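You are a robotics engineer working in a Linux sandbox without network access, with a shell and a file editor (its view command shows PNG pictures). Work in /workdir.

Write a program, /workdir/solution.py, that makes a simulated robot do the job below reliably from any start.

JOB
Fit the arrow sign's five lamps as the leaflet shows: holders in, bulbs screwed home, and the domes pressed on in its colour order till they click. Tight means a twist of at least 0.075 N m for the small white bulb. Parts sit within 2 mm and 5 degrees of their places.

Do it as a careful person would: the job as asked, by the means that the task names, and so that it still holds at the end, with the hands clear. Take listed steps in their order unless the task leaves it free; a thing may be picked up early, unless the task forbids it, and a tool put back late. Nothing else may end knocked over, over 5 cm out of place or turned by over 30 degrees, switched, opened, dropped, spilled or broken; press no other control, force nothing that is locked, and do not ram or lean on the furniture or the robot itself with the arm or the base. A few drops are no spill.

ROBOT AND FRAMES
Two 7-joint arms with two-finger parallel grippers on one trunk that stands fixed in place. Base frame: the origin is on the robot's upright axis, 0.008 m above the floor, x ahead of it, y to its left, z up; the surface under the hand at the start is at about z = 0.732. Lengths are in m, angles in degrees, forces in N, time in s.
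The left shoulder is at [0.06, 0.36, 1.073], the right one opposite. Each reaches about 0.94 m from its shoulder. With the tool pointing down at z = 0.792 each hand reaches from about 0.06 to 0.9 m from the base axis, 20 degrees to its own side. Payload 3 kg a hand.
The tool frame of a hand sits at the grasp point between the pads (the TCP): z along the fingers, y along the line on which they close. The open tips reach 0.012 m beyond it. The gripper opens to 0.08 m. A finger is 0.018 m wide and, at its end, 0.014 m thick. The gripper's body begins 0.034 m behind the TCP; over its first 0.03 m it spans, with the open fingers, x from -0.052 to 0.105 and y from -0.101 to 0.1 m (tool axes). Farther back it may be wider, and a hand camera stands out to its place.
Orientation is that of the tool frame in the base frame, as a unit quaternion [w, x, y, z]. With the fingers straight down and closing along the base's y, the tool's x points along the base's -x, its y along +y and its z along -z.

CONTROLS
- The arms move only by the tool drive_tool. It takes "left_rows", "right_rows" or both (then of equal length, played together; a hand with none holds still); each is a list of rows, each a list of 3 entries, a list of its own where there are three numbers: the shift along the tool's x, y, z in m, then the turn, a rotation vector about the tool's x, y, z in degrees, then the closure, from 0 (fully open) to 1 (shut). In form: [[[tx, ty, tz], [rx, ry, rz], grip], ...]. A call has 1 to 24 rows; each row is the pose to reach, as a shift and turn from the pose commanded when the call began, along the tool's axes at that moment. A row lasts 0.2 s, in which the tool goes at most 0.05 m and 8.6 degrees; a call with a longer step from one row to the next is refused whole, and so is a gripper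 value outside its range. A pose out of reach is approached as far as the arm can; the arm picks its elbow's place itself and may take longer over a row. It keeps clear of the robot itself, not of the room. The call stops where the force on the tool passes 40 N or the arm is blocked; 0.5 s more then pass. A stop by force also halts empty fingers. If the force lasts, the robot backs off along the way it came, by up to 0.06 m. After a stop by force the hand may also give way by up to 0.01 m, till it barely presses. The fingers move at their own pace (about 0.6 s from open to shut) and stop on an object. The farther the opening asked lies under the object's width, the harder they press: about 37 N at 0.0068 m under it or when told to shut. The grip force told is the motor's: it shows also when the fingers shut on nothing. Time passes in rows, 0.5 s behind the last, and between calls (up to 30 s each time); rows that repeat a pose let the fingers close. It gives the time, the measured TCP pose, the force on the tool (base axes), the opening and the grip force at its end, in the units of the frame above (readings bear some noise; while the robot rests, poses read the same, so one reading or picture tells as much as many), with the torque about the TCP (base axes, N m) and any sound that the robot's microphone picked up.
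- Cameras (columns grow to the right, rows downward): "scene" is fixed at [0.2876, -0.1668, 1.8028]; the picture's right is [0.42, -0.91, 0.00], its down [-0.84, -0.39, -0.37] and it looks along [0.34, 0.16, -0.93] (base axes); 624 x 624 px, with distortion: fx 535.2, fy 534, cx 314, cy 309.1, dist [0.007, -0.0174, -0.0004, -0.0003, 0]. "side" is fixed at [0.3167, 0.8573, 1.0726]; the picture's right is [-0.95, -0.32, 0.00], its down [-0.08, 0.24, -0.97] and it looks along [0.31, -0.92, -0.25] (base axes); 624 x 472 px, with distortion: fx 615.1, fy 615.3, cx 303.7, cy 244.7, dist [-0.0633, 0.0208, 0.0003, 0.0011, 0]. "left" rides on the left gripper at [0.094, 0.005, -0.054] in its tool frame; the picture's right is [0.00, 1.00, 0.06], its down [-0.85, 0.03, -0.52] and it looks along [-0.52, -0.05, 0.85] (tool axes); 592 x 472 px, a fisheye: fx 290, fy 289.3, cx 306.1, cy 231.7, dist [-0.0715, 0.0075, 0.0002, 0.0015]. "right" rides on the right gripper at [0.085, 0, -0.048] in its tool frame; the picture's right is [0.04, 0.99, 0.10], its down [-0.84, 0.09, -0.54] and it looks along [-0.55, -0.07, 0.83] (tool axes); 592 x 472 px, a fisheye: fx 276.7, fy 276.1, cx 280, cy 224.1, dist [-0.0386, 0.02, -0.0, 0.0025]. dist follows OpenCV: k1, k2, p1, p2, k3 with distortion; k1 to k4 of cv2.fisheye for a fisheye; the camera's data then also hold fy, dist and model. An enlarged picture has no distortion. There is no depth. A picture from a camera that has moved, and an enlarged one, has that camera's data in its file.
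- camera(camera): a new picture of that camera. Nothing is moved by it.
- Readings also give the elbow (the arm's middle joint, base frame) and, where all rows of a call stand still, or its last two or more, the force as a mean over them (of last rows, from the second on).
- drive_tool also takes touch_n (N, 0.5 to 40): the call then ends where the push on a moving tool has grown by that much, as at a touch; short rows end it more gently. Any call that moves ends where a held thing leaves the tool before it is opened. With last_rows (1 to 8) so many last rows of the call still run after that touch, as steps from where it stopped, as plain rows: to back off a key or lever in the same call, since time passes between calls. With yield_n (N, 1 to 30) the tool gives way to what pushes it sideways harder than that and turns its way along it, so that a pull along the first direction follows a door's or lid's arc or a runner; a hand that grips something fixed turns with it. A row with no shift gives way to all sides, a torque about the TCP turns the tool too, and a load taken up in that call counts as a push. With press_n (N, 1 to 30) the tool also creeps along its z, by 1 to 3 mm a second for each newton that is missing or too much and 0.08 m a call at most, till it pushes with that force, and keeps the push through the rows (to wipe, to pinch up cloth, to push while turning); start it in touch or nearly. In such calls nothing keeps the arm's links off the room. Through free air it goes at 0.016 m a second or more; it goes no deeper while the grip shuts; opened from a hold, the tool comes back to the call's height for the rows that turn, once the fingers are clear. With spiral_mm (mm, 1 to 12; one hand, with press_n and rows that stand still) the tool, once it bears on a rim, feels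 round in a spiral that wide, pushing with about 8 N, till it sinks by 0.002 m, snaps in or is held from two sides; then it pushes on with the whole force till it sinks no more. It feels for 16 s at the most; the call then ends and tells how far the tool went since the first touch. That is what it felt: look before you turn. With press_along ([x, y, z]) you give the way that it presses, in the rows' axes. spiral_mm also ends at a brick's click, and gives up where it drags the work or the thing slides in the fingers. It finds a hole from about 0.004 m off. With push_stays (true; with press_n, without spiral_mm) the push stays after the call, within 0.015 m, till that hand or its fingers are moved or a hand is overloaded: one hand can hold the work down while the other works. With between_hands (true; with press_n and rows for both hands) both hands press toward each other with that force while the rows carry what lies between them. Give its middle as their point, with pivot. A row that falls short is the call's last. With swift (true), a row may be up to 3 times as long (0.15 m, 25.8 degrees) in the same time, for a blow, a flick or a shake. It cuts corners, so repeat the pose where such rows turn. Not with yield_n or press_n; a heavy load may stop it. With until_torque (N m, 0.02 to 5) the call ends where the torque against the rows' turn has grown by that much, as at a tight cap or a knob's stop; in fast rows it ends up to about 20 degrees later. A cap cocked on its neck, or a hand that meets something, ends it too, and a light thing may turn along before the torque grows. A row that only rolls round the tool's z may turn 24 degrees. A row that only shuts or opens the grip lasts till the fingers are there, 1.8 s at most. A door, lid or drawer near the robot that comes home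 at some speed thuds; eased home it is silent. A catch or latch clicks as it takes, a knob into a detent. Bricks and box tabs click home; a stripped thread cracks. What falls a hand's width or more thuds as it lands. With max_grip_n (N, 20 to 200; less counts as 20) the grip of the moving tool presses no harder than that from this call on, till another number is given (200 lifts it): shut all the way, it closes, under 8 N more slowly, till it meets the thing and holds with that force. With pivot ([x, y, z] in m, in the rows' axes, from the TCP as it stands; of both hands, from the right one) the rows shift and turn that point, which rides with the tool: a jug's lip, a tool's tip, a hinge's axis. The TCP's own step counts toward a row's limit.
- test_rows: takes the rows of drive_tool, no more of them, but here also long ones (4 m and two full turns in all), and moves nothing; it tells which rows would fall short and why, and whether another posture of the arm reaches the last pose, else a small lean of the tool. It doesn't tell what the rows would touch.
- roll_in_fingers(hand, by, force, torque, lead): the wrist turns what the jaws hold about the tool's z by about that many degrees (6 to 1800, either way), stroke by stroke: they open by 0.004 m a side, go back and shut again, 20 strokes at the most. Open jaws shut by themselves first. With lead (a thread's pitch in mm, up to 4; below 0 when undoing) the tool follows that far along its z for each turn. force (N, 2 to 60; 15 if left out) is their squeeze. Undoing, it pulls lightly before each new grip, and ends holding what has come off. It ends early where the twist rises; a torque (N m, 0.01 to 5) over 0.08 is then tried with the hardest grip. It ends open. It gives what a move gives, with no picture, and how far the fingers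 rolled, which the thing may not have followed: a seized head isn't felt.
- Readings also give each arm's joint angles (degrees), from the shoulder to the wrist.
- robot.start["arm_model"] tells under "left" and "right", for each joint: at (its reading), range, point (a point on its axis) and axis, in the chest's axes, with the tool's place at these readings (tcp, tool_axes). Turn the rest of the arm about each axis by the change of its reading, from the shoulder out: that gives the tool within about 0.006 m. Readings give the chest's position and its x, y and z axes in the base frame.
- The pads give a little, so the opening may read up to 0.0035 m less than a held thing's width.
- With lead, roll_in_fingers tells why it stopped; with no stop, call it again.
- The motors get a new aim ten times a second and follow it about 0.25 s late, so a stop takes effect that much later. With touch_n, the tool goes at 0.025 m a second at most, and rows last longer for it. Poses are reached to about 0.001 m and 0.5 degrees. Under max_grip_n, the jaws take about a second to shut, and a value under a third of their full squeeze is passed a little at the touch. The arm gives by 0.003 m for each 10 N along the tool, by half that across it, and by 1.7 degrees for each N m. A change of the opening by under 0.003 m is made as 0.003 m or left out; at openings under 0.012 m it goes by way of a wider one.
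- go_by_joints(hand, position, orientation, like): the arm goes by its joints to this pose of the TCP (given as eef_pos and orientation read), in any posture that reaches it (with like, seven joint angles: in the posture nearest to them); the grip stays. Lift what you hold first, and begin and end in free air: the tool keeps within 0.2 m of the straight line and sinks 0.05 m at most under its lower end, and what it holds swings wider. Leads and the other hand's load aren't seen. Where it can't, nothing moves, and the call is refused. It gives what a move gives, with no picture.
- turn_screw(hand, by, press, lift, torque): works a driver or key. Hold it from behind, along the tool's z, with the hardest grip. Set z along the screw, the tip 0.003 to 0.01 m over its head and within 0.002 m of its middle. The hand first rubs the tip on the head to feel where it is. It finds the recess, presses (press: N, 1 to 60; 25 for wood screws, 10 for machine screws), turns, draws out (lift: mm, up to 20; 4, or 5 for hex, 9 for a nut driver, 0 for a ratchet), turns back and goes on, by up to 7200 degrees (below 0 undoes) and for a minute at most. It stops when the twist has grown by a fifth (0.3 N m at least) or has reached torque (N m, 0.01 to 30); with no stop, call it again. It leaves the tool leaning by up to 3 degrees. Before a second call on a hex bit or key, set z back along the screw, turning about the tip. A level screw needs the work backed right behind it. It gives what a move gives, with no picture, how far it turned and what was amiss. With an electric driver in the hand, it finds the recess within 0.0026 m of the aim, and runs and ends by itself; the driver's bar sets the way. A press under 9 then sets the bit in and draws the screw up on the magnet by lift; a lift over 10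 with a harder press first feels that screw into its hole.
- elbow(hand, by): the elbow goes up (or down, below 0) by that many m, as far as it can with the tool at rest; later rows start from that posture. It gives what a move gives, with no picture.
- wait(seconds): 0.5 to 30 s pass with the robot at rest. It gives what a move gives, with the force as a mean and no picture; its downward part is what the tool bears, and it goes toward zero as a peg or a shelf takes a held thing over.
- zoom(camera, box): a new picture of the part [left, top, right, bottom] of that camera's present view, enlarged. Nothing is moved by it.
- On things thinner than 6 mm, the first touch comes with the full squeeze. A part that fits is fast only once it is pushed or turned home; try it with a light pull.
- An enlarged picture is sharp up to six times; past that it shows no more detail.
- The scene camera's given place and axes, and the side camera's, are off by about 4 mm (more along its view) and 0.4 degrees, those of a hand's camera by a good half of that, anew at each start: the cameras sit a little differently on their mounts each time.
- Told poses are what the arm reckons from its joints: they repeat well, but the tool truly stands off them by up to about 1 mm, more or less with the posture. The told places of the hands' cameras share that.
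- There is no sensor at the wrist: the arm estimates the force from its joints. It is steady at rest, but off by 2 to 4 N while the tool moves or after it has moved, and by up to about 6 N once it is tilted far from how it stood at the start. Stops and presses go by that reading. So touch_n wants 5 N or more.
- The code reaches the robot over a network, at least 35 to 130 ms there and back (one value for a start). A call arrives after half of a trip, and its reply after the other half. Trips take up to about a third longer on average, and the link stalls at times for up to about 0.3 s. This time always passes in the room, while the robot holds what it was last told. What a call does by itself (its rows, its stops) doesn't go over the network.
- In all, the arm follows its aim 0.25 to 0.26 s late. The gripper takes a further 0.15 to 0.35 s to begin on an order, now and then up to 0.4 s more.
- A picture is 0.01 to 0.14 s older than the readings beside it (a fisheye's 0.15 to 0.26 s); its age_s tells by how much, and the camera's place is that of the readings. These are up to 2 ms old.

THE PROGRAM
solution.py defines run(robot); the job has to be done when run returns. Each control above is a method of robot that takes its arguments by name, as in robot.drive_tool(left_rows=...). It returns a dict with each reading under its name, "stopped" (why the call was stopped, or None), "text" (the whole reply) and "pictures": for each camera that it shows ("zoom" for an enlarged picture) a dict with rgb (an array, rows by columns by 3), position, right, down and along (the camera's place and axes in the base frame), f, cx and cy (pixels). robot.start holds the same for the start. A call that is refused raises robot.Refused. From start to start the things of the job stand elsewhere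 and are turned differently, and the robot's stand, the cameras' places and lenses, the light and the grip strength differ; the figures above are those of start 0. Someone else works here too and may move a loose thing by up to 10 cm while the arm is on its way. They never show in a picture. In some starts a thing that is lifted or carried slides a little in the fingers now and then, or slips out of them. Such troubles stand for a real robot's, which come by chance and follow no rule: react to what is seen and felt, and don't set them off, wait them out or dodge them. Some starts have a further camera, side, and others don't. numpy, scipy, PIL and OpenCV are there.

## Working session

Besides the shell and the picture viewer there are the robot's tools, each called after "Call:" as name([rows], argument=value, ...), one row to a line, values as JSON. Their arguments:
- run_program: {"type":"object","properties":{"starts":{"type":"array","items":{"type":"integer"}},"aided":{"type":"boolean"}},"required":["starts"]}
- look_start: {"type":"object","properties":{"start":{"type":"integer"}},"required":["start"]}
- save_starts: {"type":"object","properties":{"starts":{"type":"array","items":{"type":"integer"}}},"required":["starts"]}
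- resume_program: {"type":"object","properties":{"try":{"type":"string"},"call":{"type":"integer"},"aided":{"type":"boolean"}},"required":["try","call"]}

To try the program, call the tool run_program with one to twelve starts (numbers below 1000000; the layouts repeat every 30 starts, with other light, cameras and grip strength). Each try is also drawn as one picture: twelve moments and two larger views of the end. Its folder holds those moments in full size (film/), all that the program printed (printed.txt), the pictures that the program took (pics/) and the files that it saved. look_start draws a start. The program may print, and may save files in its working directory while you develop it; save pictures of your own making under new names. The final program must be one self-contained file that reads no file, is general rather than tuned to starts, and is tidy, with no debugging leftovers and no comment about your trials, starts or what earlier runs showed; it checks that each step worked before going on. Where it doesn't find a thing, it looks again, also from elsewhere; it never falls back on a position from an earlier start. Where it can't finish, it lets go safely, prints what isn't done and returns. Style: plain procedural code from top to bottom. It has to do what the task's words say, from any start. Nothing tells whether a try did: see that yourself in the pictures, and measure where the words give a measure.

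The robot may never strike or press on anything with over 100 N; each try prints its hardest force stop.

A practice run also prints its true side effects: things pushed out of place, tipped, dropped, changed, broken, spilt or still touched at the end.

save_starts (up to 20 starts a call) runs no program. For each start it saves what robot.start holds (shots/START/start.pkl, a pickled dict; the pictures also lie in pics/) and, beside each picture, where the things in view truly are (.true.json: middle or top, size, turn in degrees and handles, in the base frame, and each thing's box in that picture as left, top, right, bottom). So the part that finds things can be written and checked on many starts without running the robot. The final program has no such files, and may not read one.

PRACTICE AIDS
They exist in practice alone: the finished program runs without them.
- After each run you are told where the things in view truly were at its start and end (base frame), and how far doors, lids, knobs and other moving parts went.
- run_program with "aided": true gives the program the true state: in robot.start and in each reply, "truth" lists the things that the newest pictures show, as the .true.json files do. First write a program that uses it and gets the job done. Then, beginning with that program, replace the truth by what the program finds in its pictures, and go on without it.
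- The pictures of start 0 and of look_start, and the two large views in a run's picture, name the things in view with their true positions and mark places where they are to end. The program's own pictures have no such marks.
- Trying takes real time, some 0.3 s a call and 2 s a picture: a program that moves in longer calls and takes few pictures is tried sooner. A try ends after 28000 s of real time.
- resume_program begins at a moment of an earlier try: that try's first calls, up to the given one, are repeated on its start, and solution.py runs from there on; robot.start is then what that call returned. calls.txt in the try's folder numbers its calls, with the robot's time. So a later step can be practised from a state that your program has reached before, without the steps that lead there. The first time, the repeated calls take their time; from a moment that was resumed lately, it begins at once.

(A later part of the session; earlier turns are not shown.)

Call:
run_program(starts=[1,2,4,5,11,13,14,22], aided=true)

```text
start 1: the program ran to its end; ended at 1945 s after 864 calls; force stops 0; side effects: none; picture: runs/027_start1/film.png
truly, at the start (base frame, m): black lamp holder middle [0.592, 0.272, 0.755], turned -93.0 degrees; black lamp holder middle [0.511, 0.054, 0.741], turned -159.0 degrees; black lamp holder middle [0.846, 0.191, 0.755], turned -77.0 degrees; black lamp holder middle [0.814, 0.286, 0.755], turned -39.0 degrees; black lamp holder middle [0.791, -0.255, 0.755], turned -110.0 degrees; small white bulb middle [0.783, 0.316, 0.741], turned 78.0 degrees; yellow lamp dome middle [0.818, -0.081, 0.768], turned 142.0 degrees; small white bulb middle [0.837, 0.232, 0.75], turned -27.0 degrees; red lamp dome middle [0.685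, -0.516, 0.759], turned -45.0 degrees; small white bulb middle [0.828, 0.037, 0.75], turned -74.0 degrees; blue lamp dome middle [0.73, -0.29, 0.768], turned -118.0 degrees; small white bulb middle [0.777, -0.13, 0.75], turned 123.0 degrees; yellow lamp dome middle [0.561, -0.463, 0.764], turned -113.0 degrees; small white bulb middle [0.787, -0.182, 0.75], turned 89.0 degrees; green lamp dome middle [0.717, -0.365, 0.768], turned -82.0 degrees; arrow sign body middle [0.641, -0.072, 0.754], turned -96.0 degrees
truly, at the end (base frame, m): black lamp holder middle [0.657, 0.098, 0.767], turned 175.0 degrees; black lamp holder middle [0.636, -0.125, 0.767], turned -3.0 degrees; black lamp holder middle [0.629, -0.199, 0.767], turned 174.0 degrees; black lamp holder middle [0.643, -0.05, 0.767], turned -5.0 degrees; black lamp holder middle [0.65, 0.024, 0.767], turned -96.0 degrees; small white bulb middle [0.65, 0.024, 0.789], turned -167.0 degrees; yellow lamp dome middle [0.818, -0.081, 0.768], turned 142.0 degrees; small white bulb middle [0.643, -0.05, 0.789], turned -106.0 degrees; red lamp dome middle [0.685, -0.516, 0.759], turned -45.0 degrees; small white bulb middle [0.636, -0.125, 0.789], turned -112.0 degrees; blue lamp dome middle [0.73, -0.29, 0.768], turned -118.0 degrees; small white bulb middle [0.657, 0.098, 0.789], turned -102.0 degrees; yellow lamp dome middle [0.561, -0.463, 0.764], turned -112.0 degrees; small white bulb middle [0.703, -0.201, 0.75], turned 137.0 degrees; green lamp dome middle [0.718, -0.365, 0.768], turned -82.0 degrees; green t-shirt middle [0.586, -0.62, 0.763], its own corners (two of the hem, then the upper outer ends) [[0.507, -0.617, 0.732], [0.58, -0.616, 0.732], [0.626, -0.723, 0.732], [0.539, -0.538, 0.732]], the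 middle of its top edge [0.667, -0.651, 0.736], 21% lying open
Lamp 1: the holder slipped from the left hand
Lamp 2: the holder slipped from the right hand
Lamp 5: the holder slipped from the right hand
Lamp 1: the bulb slipped from the right hand
Lamp 2: the white bulb is not where it was
Lamp 2: the bulb slipped from the right hand
Lamp 2: the white bulb is not where it was
Lamp 3: the bulb slipped from the left hand
Lamp 5: no room for the right hand at the bulb
Not done: no white bulb is found where a hand can take it; still to fit: bulb 5, dome 1, dome 2, dome 3, dome 4, dome 5

start 2: the program ran to its end; ended at 1449 s after 680 calls; force stops 0; side effects: none; picture: runs/027_start2/film.png
truly, at the start (base frame, m): black lamp holder middle [0.525, 0.318, 0.767], turned -53.0 degrees; black lamp holder middle [0.464, -0.047, 0.758], turned -166.0 degrees; black lamp holder middle [0.675, 0.348, 0.758], turned 47.0 degrees; black lamp holder middle [0.826, 0.18, 0.767], turned -140.0 degrees; black lamp holder middle [0.698, -0.243, 0.767], turned -45.0 degrees; small white bulb middle [0.831, 0.316, 0.758], turned 49.0 degrees; yellow lamp dome middle [0.727, -0.092, 0.78], turned 117.0 degrees; small white bulb middle [0.728, 0.37, 0.754], turned 139.0 degrees; red lamp dome middle [0.434, -0.333, 0.771], turned 162.0 degrees; small white bulb middle [0.779, -0.024, 0.762], turned 164.0 degrees; green lamp dome middle [0.628, -0.457, 0.775], turned 100.0 degrees; small white bulb middle [0.777, 0.07, 0.762], turned -59.0 degrees; yellow lamp dome middle [0.555, -0.4, 0.78], turned 7.0 degrees; small white bulb middle [0.781, -0.126, 0.762], turned -136.0 degrees; blue lamp dome middle [0.769, -0.238, 0.78], turned 19.0 degrees; arrow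 sign body middle [0.594, -0.05, 0.766], turned -96.0 degrees
truly, at the end (base frame, m): black lamp holder middle [0.597, -0.028, 0.779], turned -6.0 degrees; black lamp holder middle [0.612, 0.118, 0.779], turned -95.0 degrees; black lamp holder middle [0.604, 0.045, 0.779], turned 84.0 degrees; black lamp holder middle [0.582, -0.175, 0.779], turned -96.0 degrees; black lamp holder middle [0.59, -0.101, 0.779], turned -96.0 degrees; small white bulb middle [0.604, 0.045, 0.801], turned 60.0 degrees; yellow lamp dome middle [0.612, 0.118, 0.801], turned 57.0 degrees; small white bulb middle [0.612, 0.118, 0.801], turned -158.0 degrees; red lamp dome middle [0.604, 0.045, 0.801], turned 132.0 degrees; small white bulb middle [0.582, -0.175, 0.801], turned -95.0 degrees; green lamp dome middle [0.597, -0.028, 0.801], turned 94.0 degrees; small white bulb middle [0.597, -0.028, 0.801], turned 90.0 degrees; yellow lamp dome middle [0.59, -0.101, 0.801], turned 95.0 degrees; small white bulb middle [0.59, -0.101, 0.801], turned 84.0 degrees; blue lamp dome middle [0.583, -0.174, 0.801], turned 1.0 degrees; green t-shirt middle [0.538, -0.598, 0.775], its own corners (two of the hem, then the upper outer ends) [[0.459, -0.594, 0.745], [0.531, -0.593, 0.745], [0.577, -0.7, 0.744], [0.491, -0.516, 0.744]], the middle of its top edge [0.619, -0.628, 0.748], 21% lying open
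Lamp 2: the left hand closed to 0 mm on the holder
Lamp 3: the holder slipped from the left hand
Lamp 5: the bulb slipped from the right hand
Lamp 1: the dome slipped from the right hand
Lamp 4: the dome slipped from the right hand
All five lamps are fitted.

start 4: the program ran to its end; ended at 1906 s after 841 calls; force stops 1, the hardest at 40 N; side effects: none; picture: runs/027_start4/film.png
truly, at the start (base frame, m): black lamp holder middle [0.568, 0.236, 0.762], turned -14.0 degrees; black lamp holder middle [0.452, 0.144, 0.754], turned 25.0 degrees; black lamp holder middle [0.734, 0.38, 0.754], turned -155.0 degrees; black lamp holder middle [0.613, 0.239, 0.762], turned -78.0 degrees; black lamp holder middle [0.789, 0.183, 0.762], turned -12.0 degrees; small white bulb middle [0.784, 0.314, 0.758], turned 67.0 degrees; yellow lamp dome middle [0.772, -0.205, 0.774], turned 172.0 degrees; small white bulb middle [0.735, 0.33, 0.758], turned 96.0 degrees; red lamp dome middle [0.733, -0.396, 0.772], turned -18.0 degrees; small white bulb middle [0.743, 0.184, 0.758], turned -41.0 degrees; green lamp dome middle [0.591, -0.371, 0.774], turned 8.0 degrees; small white bulb middle [0.784, 0.122, 0.758], turned -30.0 degrees; yellow lamp dome middle [0.555, -0.437, 0.766], turned 30.0 degrees; small white bulb middle [0.781, -0.069, 0.758], turned -131.0 degrees; blue lamp dome middle [0.768, -0.131, 0.774], turned 33.0 degrees; arrow sign body middle [0.588, -0.029, 0.761], turned -86.0 degrees
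truly, at the end (base frame, m): black lamp holder middle [0.587, -0.007, 0.773], turned 5.0 degrees; black lamp holder middle [0.578, 0.135, 0.773], turned 92.0 degrees; black lamp holder middle [0.583, 0.064, 0.773], turned -87.0 degrees; black lamp holder middle [0.597, -0.148, 0.773], turned 4.0 degrees; black lamp holder middle [0.592, -0.077, 0.773], turned 4.0 degrees; small white bulb middle [0.578, 0.135, 0.795], turned 90.0 degrees; yellow lamp dome middle [0.578, 0.135, 0.795], turned 123.0 degrees; small white bulb middle [0.583, 0.064, 0.795], turned 119.0 degrees; red lamp dome middle [0.583, 0.064, 0.795], turned -46.0 degrees; small white bulb middle [0.597, -0.148, 0.795], turned 64.0 degrees; green lamp dome middle [0.587, -0.007, 0.795], turned -28.0 degrees; small white bulb middle [0.592, -0.077, 0.795], turned 64.0 degrees; yellow lamp dome middle [0.592, -0.078, 0.795], turned 0.0 degrees; small white bulb middle [0.587, -0.007, 0.795], turned 121.0 degrees; blue lamp dome middle [0.597, -0.148, 0.795], turned -28.0 degrees; green t-shirt middle [0.619, -0.578, 0.771], its own corners (two of the hem, then the upper outer ends) [[0.54, -0.588, 0.741], [0.612, -0.575, 0.741], [0.674, -0.673, 0.74], [0.559, -0.505, 0.74]], the middle of its top edge [0.704, -0.596, 0.744], 21% lying open
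Lamp 1: the holder slipped from the left hand
Lamp 3: the holder slipped from the left hand
Lamp 3: the holder sits askew in the left hand
Lamp 4: the holder slipped from the left hand
Lamp 5: the black holder is not where it was
Lamp 1: the bulb slipped from the right hand
Lamp 4: the bulb slipped from the left hand
Lamp 4: the white bulb is not where it was
Lamp 5: the bulb slipped from the right hand
Lamp 3: the dome slipped from the right hand
Lamp 5: the dome slipped from the right hand
All five lamps are fitted.

start 5: the program ran to its end; ended at 1754 s after 805 calls; force stops 0; side effects: none; picture: runs/027_start5/film.png
truly, at the start (base frame, m): black lamp holder middle [0.614, 0.261, 0.773], turned -35.0 degrees; black lamp holder middle [0.479, 0.208, 0.764], turned -118.0 degrees; black lamp holder middle [0.706, 0.197, 0.773], turned -139.0 degrees; black lamp holder middle [0.728, 0.366, 0.76], turned -10.0 degrees; black lamp holder middle [0.829, -0.173, 0.773], turned -45.0 degrees; small white bulb middle [0.695, 0.342, 0.76], turned 78.0 degrees; yellow lamp dome middle [0.782, -0.34, 0.785], turned 2.0 degrees; small white bulb middle [0.831, 0.232, 0.767], turned 63.0 degrees; red lamp dome middle [0.622, -0.432, 0.781], turned -169.0 degrees; small white bulb middle [0.784, 0.123, 0.768], turned -87.0 degrees; blue lamp dome middle [0.831, -0.224, 0.785], turned 37.0 degrees; small white bulb middle [0.829, 0.048, 0.768], turned -145.0 degrees; yellow lamp dome middle [0.806, -0.111, 0.785], turned -148.0 degrees; small white bulb middle [0.758, -0.049, 0.768], turned -88.0 degrees; green lamp dome middle [0.532, -0.395, 0.781], turned -145.0 degrees; arrow sign body middle [0.629, -0.047, 0.772], turned -85.0 degrees
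truly, at the end (base frame, m): black lamp holder middle [0.616, 0.118, 0.784], turned 6.0 degrees; black lamp holder middle [0.628, -0.025, 0.784], turned -176.0 degrees; black lamp holder middle [0.622, 0.046, 0.784], turned -84.0 degrees; black lamp holder middle [0.634, -0.096, 0.784], turned 95.0 degrees; black lamp holder middle [0.64, -0.166, 0.784], turned -84.0 degrees; small white bulb middle [0.634, -0.096, 0.806], turned -57.0 degrees; yellow lamp dome middle [0.616, 0.117, 0.806], turned -32.0 degrees; small white bulb middle [0.622, 0.046, 0.806], turned -64.0 degrees; red lamp dome middle [0.622, 0.046, 0.806], turned 164.0 degrees; small white bulb middle [0.616, 0.118, 0.806], turned 94.0 degrees; blue lamp dome middle [0.628, -0.025, 0.806], turned 37.0 degrees; small white bulb middle [0.64, -0.166, 0.806], turned 89.0 degrees; yellow lamp dome middle [0.634, -0.096, 0.806], turned 168.0 degrees; small white bulb middle [0.628, -0.025, 0.806], turned 63.0 degrees; green lamp dome middle [0.64, -0.166, 0.806], turned -168.0 degrees; green t-shirt middle [0.672, -0.596, 0.782], its own corners (two of the hem, then the upper outer ends) [[0.594, -0.607, 0.751], [0.665, -0.593, 0.751], [0.73, -0.69, 0.751], [0.611, -0.524, 0.751]], the middle of its top edge [0.758, -0.611, 0.755], 21% lying open
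Lamp 2: the holder slipped from the left hand
Lamp 5: the holder slipped from the right hand
Lamp 2: the bulb slipped from the left hand
Lamp 4: the bulb slipped from the left hand
Lamp 3: the right hand stopped: stopped in row 7 (right hand): the held thing left the tool; the commanded pose is now the measured one
All five lamps are fitted.

start 11: the program ran to its end; ended at 1990 s after 885 calls; force stops 0; side effects: none; picture: runs/027_start11/film.png
truly, at the start (base frame, m): black lamp holder middle [0.497, 0.286, 0.754], turned -169.0 degrees; black lamp holder middle [0.583, 0.415, 0.763], turned -24.0 degrees; black lamp holder middle [0.683, 0.544, 0.754], turned -90.0 degrees; black lamp holder middle [0.698, 0.382, 0.763], turned 129.0 degrees; black lamp holder middle [0.824, 0.061, 0.763], turned -161.0 degrees; small white bulb middle [0.778, 0.529, 0.749], turned 0.0 degrees; yellow lamp dome middle [0.732, -0.011, 0.775], turned 21.0 degrees; small white bulb middle [0.805, 0.452, 0.758], turned 40.0 degrees; red lamp dome middle [0.768, 0.076, 0.775], turned -168.0 degrees; small white bulb middle [0.822, 0.298, 0.758], turned 39.0 degrees; blue lamp dome middle [0.744, -0.121, 0.775], turned -176.0 degrees; small white bulb middle [0.827, 0.181, 0.758], turned 33.0 degrees; yellow lamp dome middle [0.662, -0.262, 0.767], turned 0.0 degrees; small white bulb middle [0.824, 0.358, 0.758], turned -148.0 degrees; green lamp dome middle [0.766, -0.248, 0.767], turned -51.0 degrees; green t-shirt middle [0.628, -0.409, 0.772], its own corners (two of the hem, then the upper outer ends) [[0.55, -0.415, 0.741], [0.621, -0.405, 0.741], [0.679, -0.507, 0.741], [0.572, -0.333, 0.741]], the middle of its top edge [0.713, -0.43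, 0.745], 21% lying open
truly, at the end (base frame, m): black lamp holder middle [0.624, 0.092, 0.774], turned 2.0 degrees; black lamp holder middle [0.621, 0.305, 0.774], turned 2.0 degrees; black lamp holder middle [0.623, 0.163, 0.774], turned 1.0 degrees; black lamp holder middle [0.622, 0.234, 0.774], turned -178.0 degrees; black lamp holder middle [0.625, 0.021, 0.774], turned 91.0 degrees; small white bulb middle [0.624, 0.092, 0.796], turned -76.0 degrees; yellow lamp dome middle [0.621, 0.305, 0.796], turned 49.0 degrees; small white bulb middle [0.621, 0.305, 0.796], turned -79.0 degrees; red lamp dome middle [0.622, 0.234, 0.796], turned -107.0 degrees; small white bulb middle [0.623, 0.163, 0.796], turned -83.0 degrees; blue lamp dome middle [0.623, 0.163, 0.796], turned 126.0 degrees; small white bulb middle [0.625, 0.021, 0.796], turned 35.0 degrees; yellow lamp dome middle [0.624, 0.092, 0.796], turned -4.0 degrees; small white bulb middle [0.622, 0.234, 0.796], turned -79.0 degrees; green lamp dome middle [0.625, 0.021, 0.796], turned -88.0 degrees; green t-shirt middle [0.628, -0.409, 0.772], its own corners (two of the hem, then the upper outer ends) [[0.55, -0.415, 0.741], [0.621, -0.405, 0.741], [0.679, -0.507, 0.741], [0.572, -0.333, 0.741]], the middle of its top edge [0.713, -0.43, 0.745], 21% lying open
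Lamp 1: the holder slipped from the left hand
Lamp 2: the holder slipped from the left hand
Lamp 4: the black holder is not where it was
Lamp 5: the holder slipped from the left hand
Lamp 1: the bulb slipped from the left hand
Lamp 5: the bulb slipped from the right hand
Lamp 1: the dome slipped from the left hand
Lamp 3: the dome slipped from the right hand
Lamp 4: the dome slipped from the right hand
Lamp 5: the dome slipped from the right hand
All five lamps are fitted.

start 13: the program ran to its end; ended at 2120 s after 934 calls; force stops 0; side effects: none; picture: runs/027_start13/film.png
truly, at the start (base frame, m): black lamp holder middle [0.452, 0.136, 0.752], turned -158.0 degrees; black lamp holder middle [0.521, 0.079, 0.76], turned -37.0 degrees; black lamp holder middle [0.695, 0.455, 0.752], turned -153.0 degrees; black lamp holder middle [0.858, 0.26, 0.76], turned -176.0 degrees; black lamp holder middle [0.744, -0.004, 0.76], turned -92.0 degrees; small white bulb middle [0.902, 0.495, 0.747], turned -131.0 degrees; yellow lamp dome middle [0.77, -0.149, 0.772], turned -126.0 degrees; small white bulb middle [0.734, 0.386, 0.755], turned 148.0 degrees; red lamp dome middle [0.462, -0.183, 0.764], turned 44.0 degrees; small white bulb middle [0.79, -0.065, 0.755], turned 34.0 degrees; green lamp dome middle [0.571, -0.34, 0.764], turned 98.0 degrees; small white bulb middle [0.81, 0.262, 0.755], turned -23.0 degrees; yellow lamp dome middle [0.774, 0.075, 0.772], turned 20.0 degrees; small white bulb middle [0.788, 0.128, 0.755], turned 103.0 degrees; blue lamp dome middle [0.561, -0.23, 0.772], turned -62.0 degrees; arrow sign body middle [0.618, 0.061, 0.759], turned -95.0 degrees
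truly, at the end (base frame, m): black lamp holder middle [0.627, 0.154, 0.771], turned 85.0 degrees; black lamp holder middle [0.621, 0.083, 0.771], turned -95.0 degrees; black lamp holder middle [0.634, 0.226, 0.771], turned -93.0 degrees; black lamp holder middle [0.608, -0.059, 0.771], turned 175.0 degrees; black lamp holder middle [0.614, 0.012, 0.771], turned -5.0 degrees; small white bulb middle [0.608, -0.059, 0.793], turned -62.0 degrees; yellow lamp dome middle [0.614, 0.012, 0.793], turned 99.0 degrees; small white bulb middle [0.634, 0.226, 0.793], turned 48.0 degrees; red lamp dome middle [0.627, 0.154, 0.793], turned 114.0 degrees; small white bulb middle [0.621, 0.083, 0.793], turned 73.0 degrees; green lamp dome middle [0.621, 0.083, 0.793], turned 62.0 degrees; small white bulb middle [0.627, 0.154, 0.793], turned -109.0 degrees; yellow lamp dome middle [0.634, 0.226, 0.793], turned 67.0 degrees; small white bulb middle [0.614, 0.012, 0.793], turned -110.0 degrees; blue lamp dome middle [0.608, -0.059, 0.793], turned -107.0 degrees; green t-shirt middle [0.563, -0.487, 0.769], its own corners (two of the hem, then the upper outer ends) [[0.484, -0.484, 0.738], [0.557, -0.482, 0.738], [0.603, -0.589, 0.738], [0.516, -0.405, 0.738]], the middle of its top edge [0.645, -0.517, 0.742], 21% lying open
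Lamp 1: the holder slipped from the left hand
Lamp 3: the holder slipped from the right hand
Lamp 5: the holder slipped from the left hand
Lamp 5: the left hand stopped: stopped in row 8 (left hand): the arm was blocked; the commanded pose is now the measured one
Lamp 1: the bulb slipped from the left hand
Lamp 2: the bulb slipped from the left hand
Lamp 3: the left hand stopped: stopped in row 12 (left hand): the force on the tool changed by as much as was asked; the commanded pose now lies on the row's line, as far along as the tool got
Lamp 3: the bulb slipped from the right hand
Lamp 4: the bulb slipped from the left hand
Lamp 2: the dome slipped from the left hand
Lamp 3: the dome slipped from the right hand
Lamp 4: the dome slipped from the right hand
All five lamps are fitted.

start 14: the program ran to its end; ended at 1930 s after 723 calls; force stops 1, the hardest at 51 N; side effects: none; picture: runs/027_start14/film.png
truly, at the start (base frame, m): black lamp holder middle [0.475, -0.053, 0.753], turned 25.0 degrees; black lamp holder middle [0.502, 0.205, 0.753], turned 31.0 degrees; black lamp holder middle [0.773, 0.17, 0.749], turned -147.0 degrees; black lamp holder middle [0.829, 0.047, 0.761], turned -168.0 degrees; black lamp holder middle [0.779, -0.388, 0.761], turned -118.0 degrees; small white bulb middle [0.827, 0.148, 0.751], turned 125.0 degrees; yellow lamp dome middle [0.462, -0.483, 0.774], turned 3.0 degrees; small white bulb middle [0.713, 0.041, 0.757], turned 173.0 degrees; red lamp dome middle [0.534, -0.599, 0.765], turned -83.0 degrees; small white bulb middle [0.76, -0.121, 0.757], turned -42.0 degrees; blue lamp dome middle [0.684, -0.39, 0.774], turned 113.0 degrees; small white bulb middle [0.825, -0.032, 0.757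], turned 25.0 degrees; yellow lamp dome middle [0.657, -0.596, 0.77], turned 143.0 degrees; small white bulb middle [0.7, -0.081, 0.757], turned -34.0 degrees; green lamp dome middle [0.747, -0.292, 0.774], turned 32.0 degrees; arrow sign body middle [0.59, -0.202, 0.76], turned -96.0 degrees
truly, at the end (base frame, m): black lamp holder middle [0.607, -0.039, 0.773], turned -6.0 degrees; black lamp holder middle [0.6, -0.11, 0.773], turned 84.0 degrees; black lamp holder middle [0.773, 0.17, 0.749], turned -147.0 degrees; black lamp holder middle [0.433, 0.034, 0.753], turned 135.0 degrees; black lamp holder middle [0.593, -0.181, 0.773], turned -96.0 degrees; small white bulb middle [0.828, 0.149, 0.751], turned 128.0 degrees; yellow lamp dome middle [0.462, -0.483, 0.774], turned 3.0 degrees; small white bulb middle [0.713, 0.041, 0.757], turned 173.0 degrees; red lamp dome middle [0.534, -0.599, 0.765], turned -83.0 degrees; small white bulb middle [0.76, -0.121, 0.757], turned -42.0 degrees; blue lamp dome middle [0.684, -0.39, 0.774], turned 113.0 degrees; small white bulb middle [0.825, -0.032, 0.757], turned 25.0 degrees; yellow lamp dome middle [0.657, -0.597, 0.769], turned 143.0 degrees; small white bulb middle [0.7, -0.081, 0.757], turned -34.0 degrees; green lamp dome middle [0.748, -0.292, 0.774], turned 32.0 degrees; arrow sign body middle [0.59, -0.202, 0.76], turned -96.0 degrees
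Lamp 1: the holder slipped from the right hand
Lamp 3: the holder slipped from the right hand
Lamp 3: the holder does not go into its seat
Lamp 3: the holder does not go into its seat
Lamp 3: the holder does not go into its seat
Lamp 3: the holder does not go into its seat
Lamp 3: the holder does not go into its seat
Lamp 3: the left hand closed to 0 mm on the holder
Lamp 3: the holder does not go into its seat
Lamp 3: the holder does not go into its seat
Lamp 3: the holder does not go into its seat
Lamp 3: the holder does not go into its seat
Lamp 3: the holder does not go into its seat
Not done: the holder of lamp 3 could not be fitted; still to fit: holder 3, holder 4, holder 5, bulb 1, bulb 2, bulb 3, bulb 4, bulb 5, dome 1, dome 2, dome 3, dome 4, dome 5

start 22: the program ran to its end; ended at 1234 s after 664 calls; force stops 9, the hardest at 61 N; side effects: none; picture: runs/027_start22/film.png
truly, at the start (base frame, m): black lamp holder middle [0.622, 0.412, 0.761], turned 34.0 degrees; black lamp holder middle [0.541, 0.304, 0.761], turned -44.0 degrees; black lamp holder middle [0.856, 0.291, 0.761], turned 41.0 degrees; black lamp holder middle [0.722, 0.388, 0.761], turned 16.0 degrees; black lamp holder middle [0.817, 0.069, 0.761], turned -160.0 degrees; small white bulb middle [0.817, 0.321, 0.756], turned 45.0 degrees; yellow lamp dome middle [0.832, -0.03, 0.773], turned -90.0 degrees; small white bulb middle [0.735, 0.355, 0.756], turned 114.0 degrees; red lamp dome middle [0.756, -0.322, 0.77], turned 31.0 degrees; small white bulb middle [0.764, 0.125, 0.756], turned 33.0 degrees; blue lamp dome middle [0.823, -0.144, 0.773], turned 87.0 degrees; small white bulb middle [0.829, 0.196, 0.756], turned -119.0 degrees; yellow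 lamp dome middle [0.533, -0.338, 0.765], turned 171.0 degrees; small white bulb middle [0.844, 0.151, 0.756], turned 168.0 degrees; green lamp dome middle [0.548, -0.248, 0.773], turned -35.0 degrees; arrow sign body middle [0.643, 0.061, 0.76], turned -91.0 degrees
truly, at the end (base frame, m): black lamp holder middle [0.646, 0.226, 0.772], turned 89.0 degrees; black lamp holder middle [0.644, 0.083, 0.772], turned 0.0 degrees; black lamp holder middle [0.643, 0.012, 0.772], turned 89.0 degrees; black lamp holder middle [0.644, 0.155, 0.772], turned 90.0 degrees; black lamp holder middle [0.642, -0.06, 0.772], turned 179.0 degrees; small white bulb middle [0.646, 0.226, 0.799], turned -12.0 degrees; yellow lamp dome middle [0.832, -0.03, 0.773], turned -90.0 degrees; small white bulb middle [0.736, 0.355, 0.756], turned 114.0 degrees; red lamp dome middle [0.756, -0.322, 0.77], turned 31.0 degrees; small white bulb middle [0.463, 0.003, 0.758], turned 45.0 degrees; blue lamp dome middle [0.823, -0.144, 0.773], turned 87.0 degrees; small white bulb middle [0.83, 0.196, 0.756], turned -119.0 degrees; yellow lamp dome middle [0.533, -0.338, 0.765], turned 171.0 degrees; small white bulb middle [0.844, 0.151, 0.756], turned 168.0 degrees; green lamp dome middle [0.548, -0.248, 0.773], turned -35.0 degrees; green t-shirt middle [0.635, -0.49, 0.77], its own corners (two of the hem, then the upper outer ends) [[0.555, -0.494, 0.739], [0.628, -0.486, 0.739], [0.683, -0.588, 0.739], [0.581, -0.412, 0.739]], the middle of its top edge [0.718, -0.513, 0.743], 21% lying open
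Lamp 1: the black holder is not where it was
Lamp 3: the holder slipped from the left hand
Lamp 4: the holder slipped from the right hand
Lamp 1: the bulb slipped from the left hand
Lamp 1: the left hand stopped: stopped in row 3 (left hand): the force on the tool passed its limit at 58 N (the readings are from after the stop); the commanded pose is now the measured one
Lamp 1: the left hand stopped: stopped in row 2 (left hand): the force on the tool passed its limit at 56 N (the readings are from after the stop); the commanded pose is now the measured one
Lamp 1: the bulb sits askew in the left hand
Lamp 1: the bulb is not seen in the left hand
Lamp 1: the left hand stopped: stopped in row 3 (left hand): the force on the tool passed its limit at 46 N (the readings are from after the stop); the commanded pose is now the measured one
Lamp 1: the left hand stopped: stopped in row 4 (left hand): the force on the tool passed its limit at 61 N (the readings are from after the stop); the commanded pose is now the measured one
Lamp 1: the left hand stopped: stopped in row 3 (left hand): the force on the tool passed its limit at 49 N (the readings are from after the stop); the commanded pose is now the measured one
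Lamp 1: the left hand stopped: stopped in row 3 (left hand): the force on the tool passed its limit at 57 N (the readings are from after the stop); the commanded pose is now the measured one
Lamp 1: the left hand stopped: stopped in row 3 (left hand): the force on the tool passed its limit at 48 N (the readings are from after the stop); the commanded pose is now the measured one
Lamp 1: the left hand stopped: stopped in row 3 (left hand): the force on the tool passed its limit at 52 N (the readings are from after the stop); the commanded pose is now the measured one
Lamp 1: the left hand stopped: stopped in row 3 (left hand): the force on the tool passed its limit at 50 N (the readings are from after the stop); the commanded pose is now the measured one
Not done: the bulb of lamp 1 could not be fitted; still to fit: bulb 1, bulb 2, bulb 3, bulb 4, bulb 5, dome 1, dome 2, dome 3, dome 4, dome 5
```

```bash
cd /workdir && ls && cat mk.sh && wc -l src/*.py && cat dev/ev.sh && cat dev/drop.py
```

```text
bak
dev
mk.sh
pics
pk.py
runs
sheet.py
shots
solution.py
src
start0
tmp
#!/bin/bash
# mk.sh [final|extra.py]
cd /workdir
if [ "$1" = final ]; then cat src/*.py | grep -v '^ *note(' > solution.py; else cat src/*.py dev/log.py $1 > solution.py; fi
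python3 -c "import solution" && wc -l solution.py
   93 src/a_head.py
   77 src/b_shapes.py
  161 src/c_motion.py
   85 src/d_camera.py
  111 src/e_fit.py
   79 src/f_sign.py
  302 src/g_parts.py
   40 src/h_leaflet.py
  130 src/i_survey.py
  175 src/j_plan.py
  197 src/k_handle.py
  221 src/l_fit.py
   87 src/z_run.py
 1758 total
#!/bin/bash
# ev.sh run pattern n
grep -v 'seat score\|seat_offset\|press\|recover\|come_down:\|refit\|twist\|close_on\|pick_up:' /workdir/runs/$1/notes.txt | awk "/$2/{f=1} f" | cut -c1-170 | head -${3:-12}

_drive = drive
_rng = []
_fp = fit_part
def fit_part(c, s):
    if not _rng: _rng.extend([np.random.default_rng(int(1e4 * abs(rig['robot'].start['left_eef_pos'][0])) + SEED), 0])
    _rng[1] = 0
    return _fp(c, s)
def drive(hand, poses, **o):
    if _rng and not _rng[1] and rig['held'][hand] and not rig['held'][OTHER[hand]] and not o and len(poses) > 3 and opening(hand) > 6 * MM:
        r = _rng[0]; k = int(r.integers(1, len(poses) - 1))
        if r.random() < (0.25 if over_sign(poses[k][:3, 3]) else 0.04 if rig['held'][hand]['kind'] == 'bulb' else 0.15):
            _rng[1] += 1
            s = _drive(hand, poses[:k])
            if s: return s
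            note('!! DROP', hand, rig['held'][hand]['colour'], sys._getframe(3).f_code.co_name, measured(hand)[:3, 3] / MM)
            set_jaws(hand, opening(hand) + 8 * MM)
            set_jaws(hand, 0, SQUEEZE[rig['held'][hand]['kind']])
            return _drive(hand, way(hand, [poses[k]], 0.04) + poses[k + 1:])
    return _drive(hand, poses, **o)
SEED = 2
```

```bash
cd /workdir && cat src/a_head.py src/b_shapes.py src/c_motion.py src/d_camera.py
```

```text
"""Fit the arrow sign's five lamps: holders in, bulbs screwed home, domes pressed on.

Poses are 4 x 4 matrices in the base frame; lengths are in m and angles in degrees.
A part's own frame has its origin at its foot and z along its axis, upward when fitted.
"""
from functools import lru_cache
from itertools import product

import cv2
import numpy as np
from scipy.spatial import ConvexHull
from scipy.spatial.transform import Rotation

HANDS = ("left", "right")
SIDE = {"left": 1, "right": -1}
OTHER = {"left": "right", "right": "left"}
X, Y, Z = np.eye(3)
MM = 0.001

# What is known of the robot (last reply, commanded poses, cameras) and of the bench.
rig = {}
bench = {}


# ---------------------------------------------------------------- geometry

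def unit(v):
    return np.asarray(v, float) / np.linalg.norm(v, axis=-1, keepdims=True)


def shift(v):
    pose = np.eye(4)
    pose[:3, 3] = v
    return pose


def turn(degrees):
    """The pose that turns by a rotation vector."""
    pose = np.eye(4)
    pose[:3, :3] = cv2.Rodrigues(np.radians(np.asarray(degrees, float)))[0]
    return pose


def about(point, degrees):
    return shift(point) @ turn(degrees) @ shift(-np.asarray(point))


def inverse(pose):
    return np.linalg.inv(pose)


def apply(pose, points):
    return np.asarray(points, float) @ pose[:3, :3].T + pose[:3, 3]


def turn_of(pose):
    return Rotation.from_matrix(pose[:3, :3]).as_rotvec(degrees=True)


def angle_between(a, b):
    return np.degrees(np.arccos(np.clip(unit(a) @ unit(b), -1, 1)))


def swing(a, b):
    """The smallest rotation vector that takes direction a to direction b."""
    axis = np.cross(a, b)
    return angle_between(a, b) * (unit(axis) if np.linalg.norm(axis) > 1e-9 else X)


def bearing(v):
    return np.degrees(np.arctan2(v[1], v[0]))


def wrap(angle, middle=0.0, period=360.0):
    return middle + (angle - middle + period / 2) % period - period / 2


def grid(reach, count):
    """Level points in a square round the origin."""
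    steps = np.linspace(-reach, reach, count)
    return np.stack(np.meshgrid(steps, steps, [0]), axis=-1).reshape(-1, 3)


def tool_pose(place, yaw, lean=(0, 0, 0)):
    """Fingers down, turned by yaw about the vertical, then leant by a rotation vector."""
    return shift(place) @ turn(lean) @ turn(Z * yaw) @ np.diag([-1.0, 1, -1, 1])


def yaw_and_lean(pose):
    lean = swing(-Z, pose[:3, 2])
    return bearing(-(turn(-lean) @ pose)[:3, 0]), lean


# ---------------------------------------------------------------- shapes
# A shape is a list of convex solids, each given by its corners.

FULL_OPENING = 80 * MM
FINGER_THICKNESS = 14 * MM
WRIST_BEHIND = 207 * MM
WRIST_ASIDE = 88 * MM
ARM_LENGTH = 716 * MM
YAW_RANGE = 150
EASY_POSTURE = [0, 0, 0, 135, 0, 45, -45]


def lathe(*profile):
    """Corners of a round solid from (radius, height) pairs in mm."""
    angles = np.linspace(0, 2 * np.pi, 32, endpoint=False)
    return MM * np.array([[r * np.cos(a), r * np.sin(a), z] for r, z in profile for a in angles])


def stack(*layers):
    """Corners of a solid from rectangles (x from, x to, y from, y to, z) in mm."""
    return MM * np.array([[x, y, z] for x0, x1, y0, y1, z in layers for x in (x0, x1) for y in (y0, y1)], float)


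def block(x0, x1, y0, y1, z0, z1):
    return stack((x0, x1, y0, y1, z0), (x0, x1, y0, y1, z1))


def both_fingers(solids, width):
    return [(solid + [0, width / 2, 0]) * [1, side, 1] for solid in solids for side in (1, -1)]


def mirrored(*half):
    """A level loop from the corners of one half, in mm."""
    return MM * np.array([[x, y, 0] for x, y in half] + [[x, -y, 0] for x, y in half[::-1] if y], float)


def placed(pose, solids):
    return [apply(pose, solid) for solid in solids]


# The gripper, in the tool's frame.
PAD = [stack((-8.65, 8.65, 0, 9.4, -5.45), (-8.65, 8.65, 0, 9.4, 9.1), (-5.75, 5.75, 0, 9.4, 12))]
FINGER = [stack((-9, 9, 9.4, 14, -4), (-9, 9, 9.4, 14, 9), (-6, 6, 9.4, 14, 12)),
          stack((-9, 9, 8, 14, -4), (-10, 10, 15, 25, -20)),
          stack((-10, 10, 12, 25, -20), (-10.5, 10.5, 12, 26, -34))]
PALM = [stack((-20, 20, -101, 101, -34), (-28, 28, -103, 103, -100))]
PLUG = [block(-53, -20, -35, 35, -100, -50)]
CAMERA = [block(-18, 30, -20, 20, -30, 14)]

# The sign and its jig at their usual size: origin in the middle of the sign's face, x to its point.
SIGN_EDGE = mirrored((-210, 43.5), (84, 43.5), (84, 84), (210, 0))
SIGN_FACE = mirrored((-202.8, 35.7), (88.6, 35.7), (88.6, 70.5), (196.8, 0))
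SEATS = MM * np.array([[-168 + 73.5 * k, 0, 0] for k in range(5)])
RING_MOUTH, RING_FLOOR = lathe((16.5, 6.3)), lathe((16.5, 0))
RING = [apply(turn(Z * angle), block(16.5, 19.8, -4, 4, 0, 6.3)) for angle in np.arange(0, 360, 22.5)]
PEGS = [(-217, 0), (-170, 50.5), (-170, -50.5), (77, 50), (77, -50), (152, 47), (152, -47)]
TABLE_LEVEL = -29.1 * MM
JIG = [block(-372.5, 372.5, -106.8, 236.5, -29.1, -20.7), block(-330.8, -85.7, 116.8, 148, -20.7, -8.7),
       block(-210, 84, -43.5, 43.5, -20.7, 0), SIGN_EDGE[2:5]]
JIG += [lathe((6, -6)) + MM * np.array([x, y, 0]) for x, y in PEGS]
JIG += [piece + seat for seat in SEATS for piece in RING]
LEAFLET_FOOT, LEAFLET_HALF_WIDTH, LEAFLET_SLOPE = 241 * MM, 210 * MM, 1.73

# The parts at their usual size.
SHAPES = {
    "holder": [np.r_[block(-10.3, 10.3, -9.4, 9.4, 0.3, 8.4), block(-9.4, 9.4, -10.3, 10.3, 0.3, 8.4)],
               lathe((9.9, 8.4), (9.9, 28.9), (9.3, 29.6))],
    "bulb": [lathe((2.6, 0), (4.8, 2.6), (6.3, 4.8), (6.3, 15.3)),
             lathe((6.6, 15.3), (8.7, 18), (10.5, 21.5), (10.5, 33.6), (8.3, 38), (4.5, 40.4), (0.5, 41))],
    "dome": [lathe((22.8, 0), (22.8, 7), (21.4, 35), (20, 41.3), (17.8, 45.5), (15, 48.9), (11, 51.8),
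                   (5.7, 53.8), (0.5, 54.4))],
}
# Where the colour changes on a part. The surface there faces away from (1) or toward (-1) the given point.
SEAMS = {"holder": [(lathe((6.8, 27.8)), Z * 34 * MM, -1)],
         "bulb": [(lathe((6.6, 15.3)), Z * 16.5 * MM, 1), (lathe((4.8, 2.6)), Z * 6 * MM, 1)], "dome": []}


# ---------------------------------------------------------------- arms

def call(control, **arguments):
    """Use a control of the robot and keep its readings."""
    reply = getattr(rig["robot"], control)(**arguments)
    if "left_eef_pos" in reply:
        rig["reply"] = reply
    rig["clicks"] += "snap" in reply["text"]
    return reply


def measured(hand):
    w, x, y, z = rig["reply"][hand + "_orientation"]
    pose = shift(rig["reply"][hand + "_eef_pos"])
    pose[:3, :3] = Rotation.from_quat([x, y, z, w]).as_matrix()
    return pose


def opening(hand):
    return rig["reply"][hand + "_width"]


def set_up(robot):
    rig.clear()
    bench.clear()
    bench.update(parts=[], lost=[], failed=[], doubts=[], searches=0)
    rig.update(robot=robot, reply=robot.start, aim={}, closure={}, shoulder={}, lens={}, mount={},
               mount_error={}, held={}, clicks=0)
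    for hand in HANDS:
        picture = robot.start["pictures"][hand]
        rig["aim"][hand] = measured(hand)
        rig["closure"][hand] = float(np.clip(1 - opening(hand) / FULL_OPENING, 0, 1))
        rig["shoulder"][hand] = np.add(robot.start["chest position"],
                                       robot.start["arm_model"][hand]["point"][0])
        rig["lens"][hand] = picture
        rig["mount"][hand] = inverse(measured(hand)) @ told_pose(picture)
        rig["mount_error"][hand] = np.eye(4)
        rig["held"][hand] = None


def middle_yaw(hand, place):
    """The yaw at which the last joint is in the middle of its range."""
    return bearing(place - rig["shoulder"][hand]) - 45 * SIDE[hand]


def stretch(hand, pose):
    """How far the wrist is from the shoulder at this pose of the tool."""
    axis = pose[:3, 2]
    line = pose[:3, 3] - WRIST_BEHIND * axis - rig["shoulder"][hand]
    return np.linalg.norm(line - WRIST_ASIDE * unit(line - (line @ axis) * axis))


def reaches(hand, pose, spare=0.0):
    yaw = wrap(yaw_and_lean(pose)[0] - middle_yaw(hand, pose[:3, 3]))
    return abs(yaw) < YAW_RANGE and 0.27 < stretch(hand, pose) < ARM_LENGTH - spare


def way(hand, goals, step):
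    """Poses a row apart through the goals, turning the way that the last joint allows and sinking only slowly."""
    place = rig["aim"][hand][:3, 3]
    yaw, lean = yaw_and_lean(rig["aim"][hand])
    last_joint = rig["reply"][hand + "_joint angles"][6]
    yaw = wrap(yaw, middle_yaw(hand, place) + SIDE[hand] * (last_joint + 45))
    here, poses = np.r_[place, yaw, lean], []
    for goal in goals:
        yaw, lean = yaw_and_lean(goal)
        there = np.r_[goal[:3, 3], wrap(yaw, middle_yaw(hand, goal[:3, 3])), lean]
        if abs(wrap(yaw - here[3])) < 15 and np.linalg.norm(there[:2] - here[:2]) < 0.05:
            there[3] = wrap(yaw, here[3])
        change = there - here
        turning = abs(change[3]) + np.linalg.norm(change[4:])
        count = int(np.ceil(max(np.linalg.norm(change[:3]) / step, -change[2] / 0.008, turning / 8, 1)))
        for k in range(1, count + 1):
            between = here + change * k / count
            poses.append(tool_pose(between[:3], between[3], between[4:]))
        here = there
    return poses


def drive(hand, poses, **options):
    """Play poses as rows. Returns why the hand stopped early, or None."""
    for first in range(0, len(poses), 21):
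        steps = [inverse(rig["aim"][hand]) @ pose for pose in poses[first:first + 21]]
        rows = [[s[:3, 3].tolist(), turn_of(s).tolist(), rig["closure"][hand]] for s in steps]
        reply = call("drive_tool", **{hand + "_rows": rows}, **options)
        aim = rig["aim"][hand] @ steps[-1]
        stopped = reply["stopped"] or ("out of reach" if "out of reach" in reply["text"] else None)
        error = inverse(aim) @ measured(hand)
        if stopped or "press_n" in options or "yield_n" in options or np.linalg.norm(error[:3, 3]) > 8 * MM:
            aim = measured(hand)
        elif np.linalg.norm(steps[-1][:3, 3]) > 15 * MM and "touch_n" not in options:
            aim = aim @ shift(0.3 * error[:3, 3]) @ turn(0.3 * turn_of(error))
        rig["aim"][hand] = aim
        if stopped:
            return stopped
    return None


def move(hand, *goals, step=0.04, **options):
    """Go through the goals in straight lines and come to rest at the last."""
    poses = way(hand, goals, step)
    return drive(hand, poses + poses[-1:], **options)


def set_jaws(hand, width, force=20):
    rig["closure"][hand] = float(np.clip(1 - width / FULL_OPENING, 0, 1))
    call("drive_tool", **{hand + "_rows": [[[0, 0, 0], [0, 0, 0], rig["closure"][hand]]]}, max_grip_n=force)


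def go(hand, *goals, **options):
    """A move that has to arrive."""
    stopped = move(hand, *goals, **options)
    if stopped:
        raise RuntimeError(f"the {hand} hand stopped: {stopped}")


def at_least(pose, height):
    return shift(Z * max(height - pose[2, 3], 0)) @ pose


def aloft(pose):
    """The pose, raised till the hand and its load clear everything on the bench."""
    return at_least(pose, bench["table"] + 0.135)


def aside(hand, y):
    """A pose at which a hand is out of the way of the other, which works at y."""
    return tool_pose([0.54, SIDE[hand] * max(SIDE[hand] * y + 0.42, 0.36), bench["table"] + 0.22], -45 * SIDE[hand])


def rise(hand):
    """Lift a hand clear of the bench. An arm that has wound itself up goes back to its easy posture."""
    if rig["aim"][hand][2, 3] < aloft(rig["aim"][hand])[2, 3] - 3 * MM:
        go(hand, aloft(rig["aim"][hand]))
    if abs(rig["reply"][hand + "_joint angles"][2]) > (75 if rig["held"][hand] else 42):
        move(hand, at_least(rig["aim"][hand], bench["table"] + 0.19))
        rest = aside(hand, rig["aim"][OTHER[hand]][1, 3])
        try:
            call("go_by_joints", hand=hand, position=rest[:3, 3].tolist(), like=EASY_POSTURE,
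                 orientation=np.roll(Rotation.from_matrix(rest[:3, :3]).as_quat(), 1).tolist())
        except rig["robot"].Refused as refusal:
            print(f"The {hand} arm keeps its posture: {refusal}")
        rig["aim"][hand] = measured(hand)


def stand_aside(hand, y):
    if SIDE[hand] * rig["aim"][hand][1, 3] < SIDE[hand] * y + 0.34:
        rise(hand)
        go(hand, aside(hand, y))


def travel(hand, goal):
    """Go to a pose: straight if it is close by, else up, over the bench and down."""
    here = rig["aim"][hand]
    if np.linalg.norm((goal - here)[:2, 3]) < 0.025 and np.linalg.norm(turn_of(inverse(here) @ goal)) < 20:
        go(hand, goal, step=0.008)
    else:
        rise(hand)
        go(hand, aloft(goal), goal)


# ---------------------------------------------------------------- cameras

class View(dict):
    """A picture with its data. It is known by its identity, so that maps made from it can be kept for a while."""
    __hash__, __eq__ = object.__hash__, object.__eq__


def told_pose(picture):
    pose = shift(picture["position"])
    pose[:3, :3] = Rotation.from_matrix(np.c_[picture["right"], picture["down"], picture["along"]]).as_matrix()
    return pose


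def make_view(hand, picture):
    """A picture with its camera's pose and with the parts of the hands that may stand in its way."""
    hands = placed(measured(hand), PALM + both_fingers(PAD + FINGER, opening(hand)))
    other = measured(OTHER[hand])
    if angle_between(other[:3, 3] - picture["position"], picture["along"]) < 50:
        hands += placed(other, both_fingers(PAD + FINGER, opening(OTHER[hand])))
    return View(picture, hand=hand, told=told_pose(picture), tool=measured(hand), opening=opening(hand), hands=hands)


def eye(view):
    """The camera's pose, with the error of its mount taken out."""
    return view["told"] @ rig["mount_error"][view["hand"]]


def through_lens(lens, points):
    """Pixels of points given in the camera's frame."""
    if lens.get("model") == "fisheye":
        aside = np.maximum(np.hypot(points[..., 0], points[..., 1]), 1e-9)
        angle = np.arctan2(aside, points[..., 2])
        bent = angle * (1 + sum(k * angle ** (2 * n + 2) for n, k in enumerate(lens["dist"])))
        flat = points[..., :2] * (bent / aside)[..., None]
    else:
        flat = points[..., :2] / np.maximum(points[..., 2:], 1e-3)
    return flat * [lens["f"], lens.get("fy", lens["f"])] + [lens["cx"], lens["cy"]]


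def project(view, points):
    return through_lens(view, apply(inverse(eye(view)), points))


def ray(view, pixels):
    flat = (np.asarray(pixels, float) - [view["cx"], view["cy"]]) / view["f"]
    return unit(np.concatenate([flat, np.ones_like(flat[..., :1])], axis=-1) @ eye(view)[:3, :3].T)


def on_level(view, pixels, height):
    origin, along = eye(view)[:3, 3], ray(view, pixels)
    return origin + along * (height - origin[2]) / along[..., 2:]


def in_picture(view, pixels, border=0):
    rows, columns = view["rgb"].shape[:2]
    return np.all((pixels >= border) & (pixels <= np.array([columns, rows]) - 1 - border), axis=-1)


def sample(image, pixels):
    pixels = np.asarray(pixels, np.float32)
    return cv2.remap(image, pixels[..., 0], pixels[..., 1], cv2.INTER_LINEAR, borderMode=cv2.BORDER_REPLICATE)


def look(hand, middle, radius):
    """An enlarged picture, from the hand's camera, of a ball round a point."""
    lens = rig["lens"][hand]
    seen = apply(inverse(measured(hand) @ rig["mount"][hand] @ rig["mount_error"][hand]), middle)
    size = np.array(lens["rgb"].shape[1::-1])
    ends = through_lens(lens, seen + np.outer([-radius, radius], X))
    pixel = np.clip(ends.mean(axis=0), 20, size - 20)
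    half = np.array([max(abs(ends[1, 0] - ends[0, 0]) / 2, 40), 16])
    box = np.r_[np.maximum(pixel - half, 0), np.minimum(pixel + half, size)]
    return make_view(hand, call("zoom", camera=hand, box=[int(b) for b in box])["pictures"]["zoom"])


def viewpoint(hand, target, yaw, back, up):
    """The tool's pose that puts its camera so far back from a point and over it, or as near as it reaches."""
    ahead = turn(Z * yaw)[:3, 0]
    lean = np.cross(ahead, Z) * max(np.degrees(np.arctan2(back, up)) - 38, 0)
    pose = tool_pose(target - back * ahead + up * Z, yaw, lean) @ shift(-rig["mount"][hand][:3, 3])
    while stretch(hand, pose) > ARM_LENGTH - 0.015:
        pose = shift(0.01 * unit(rig["shoulder"][hand] - pose[:3, 3]) * [1, 1, 0]) @ pose
    return pose
```

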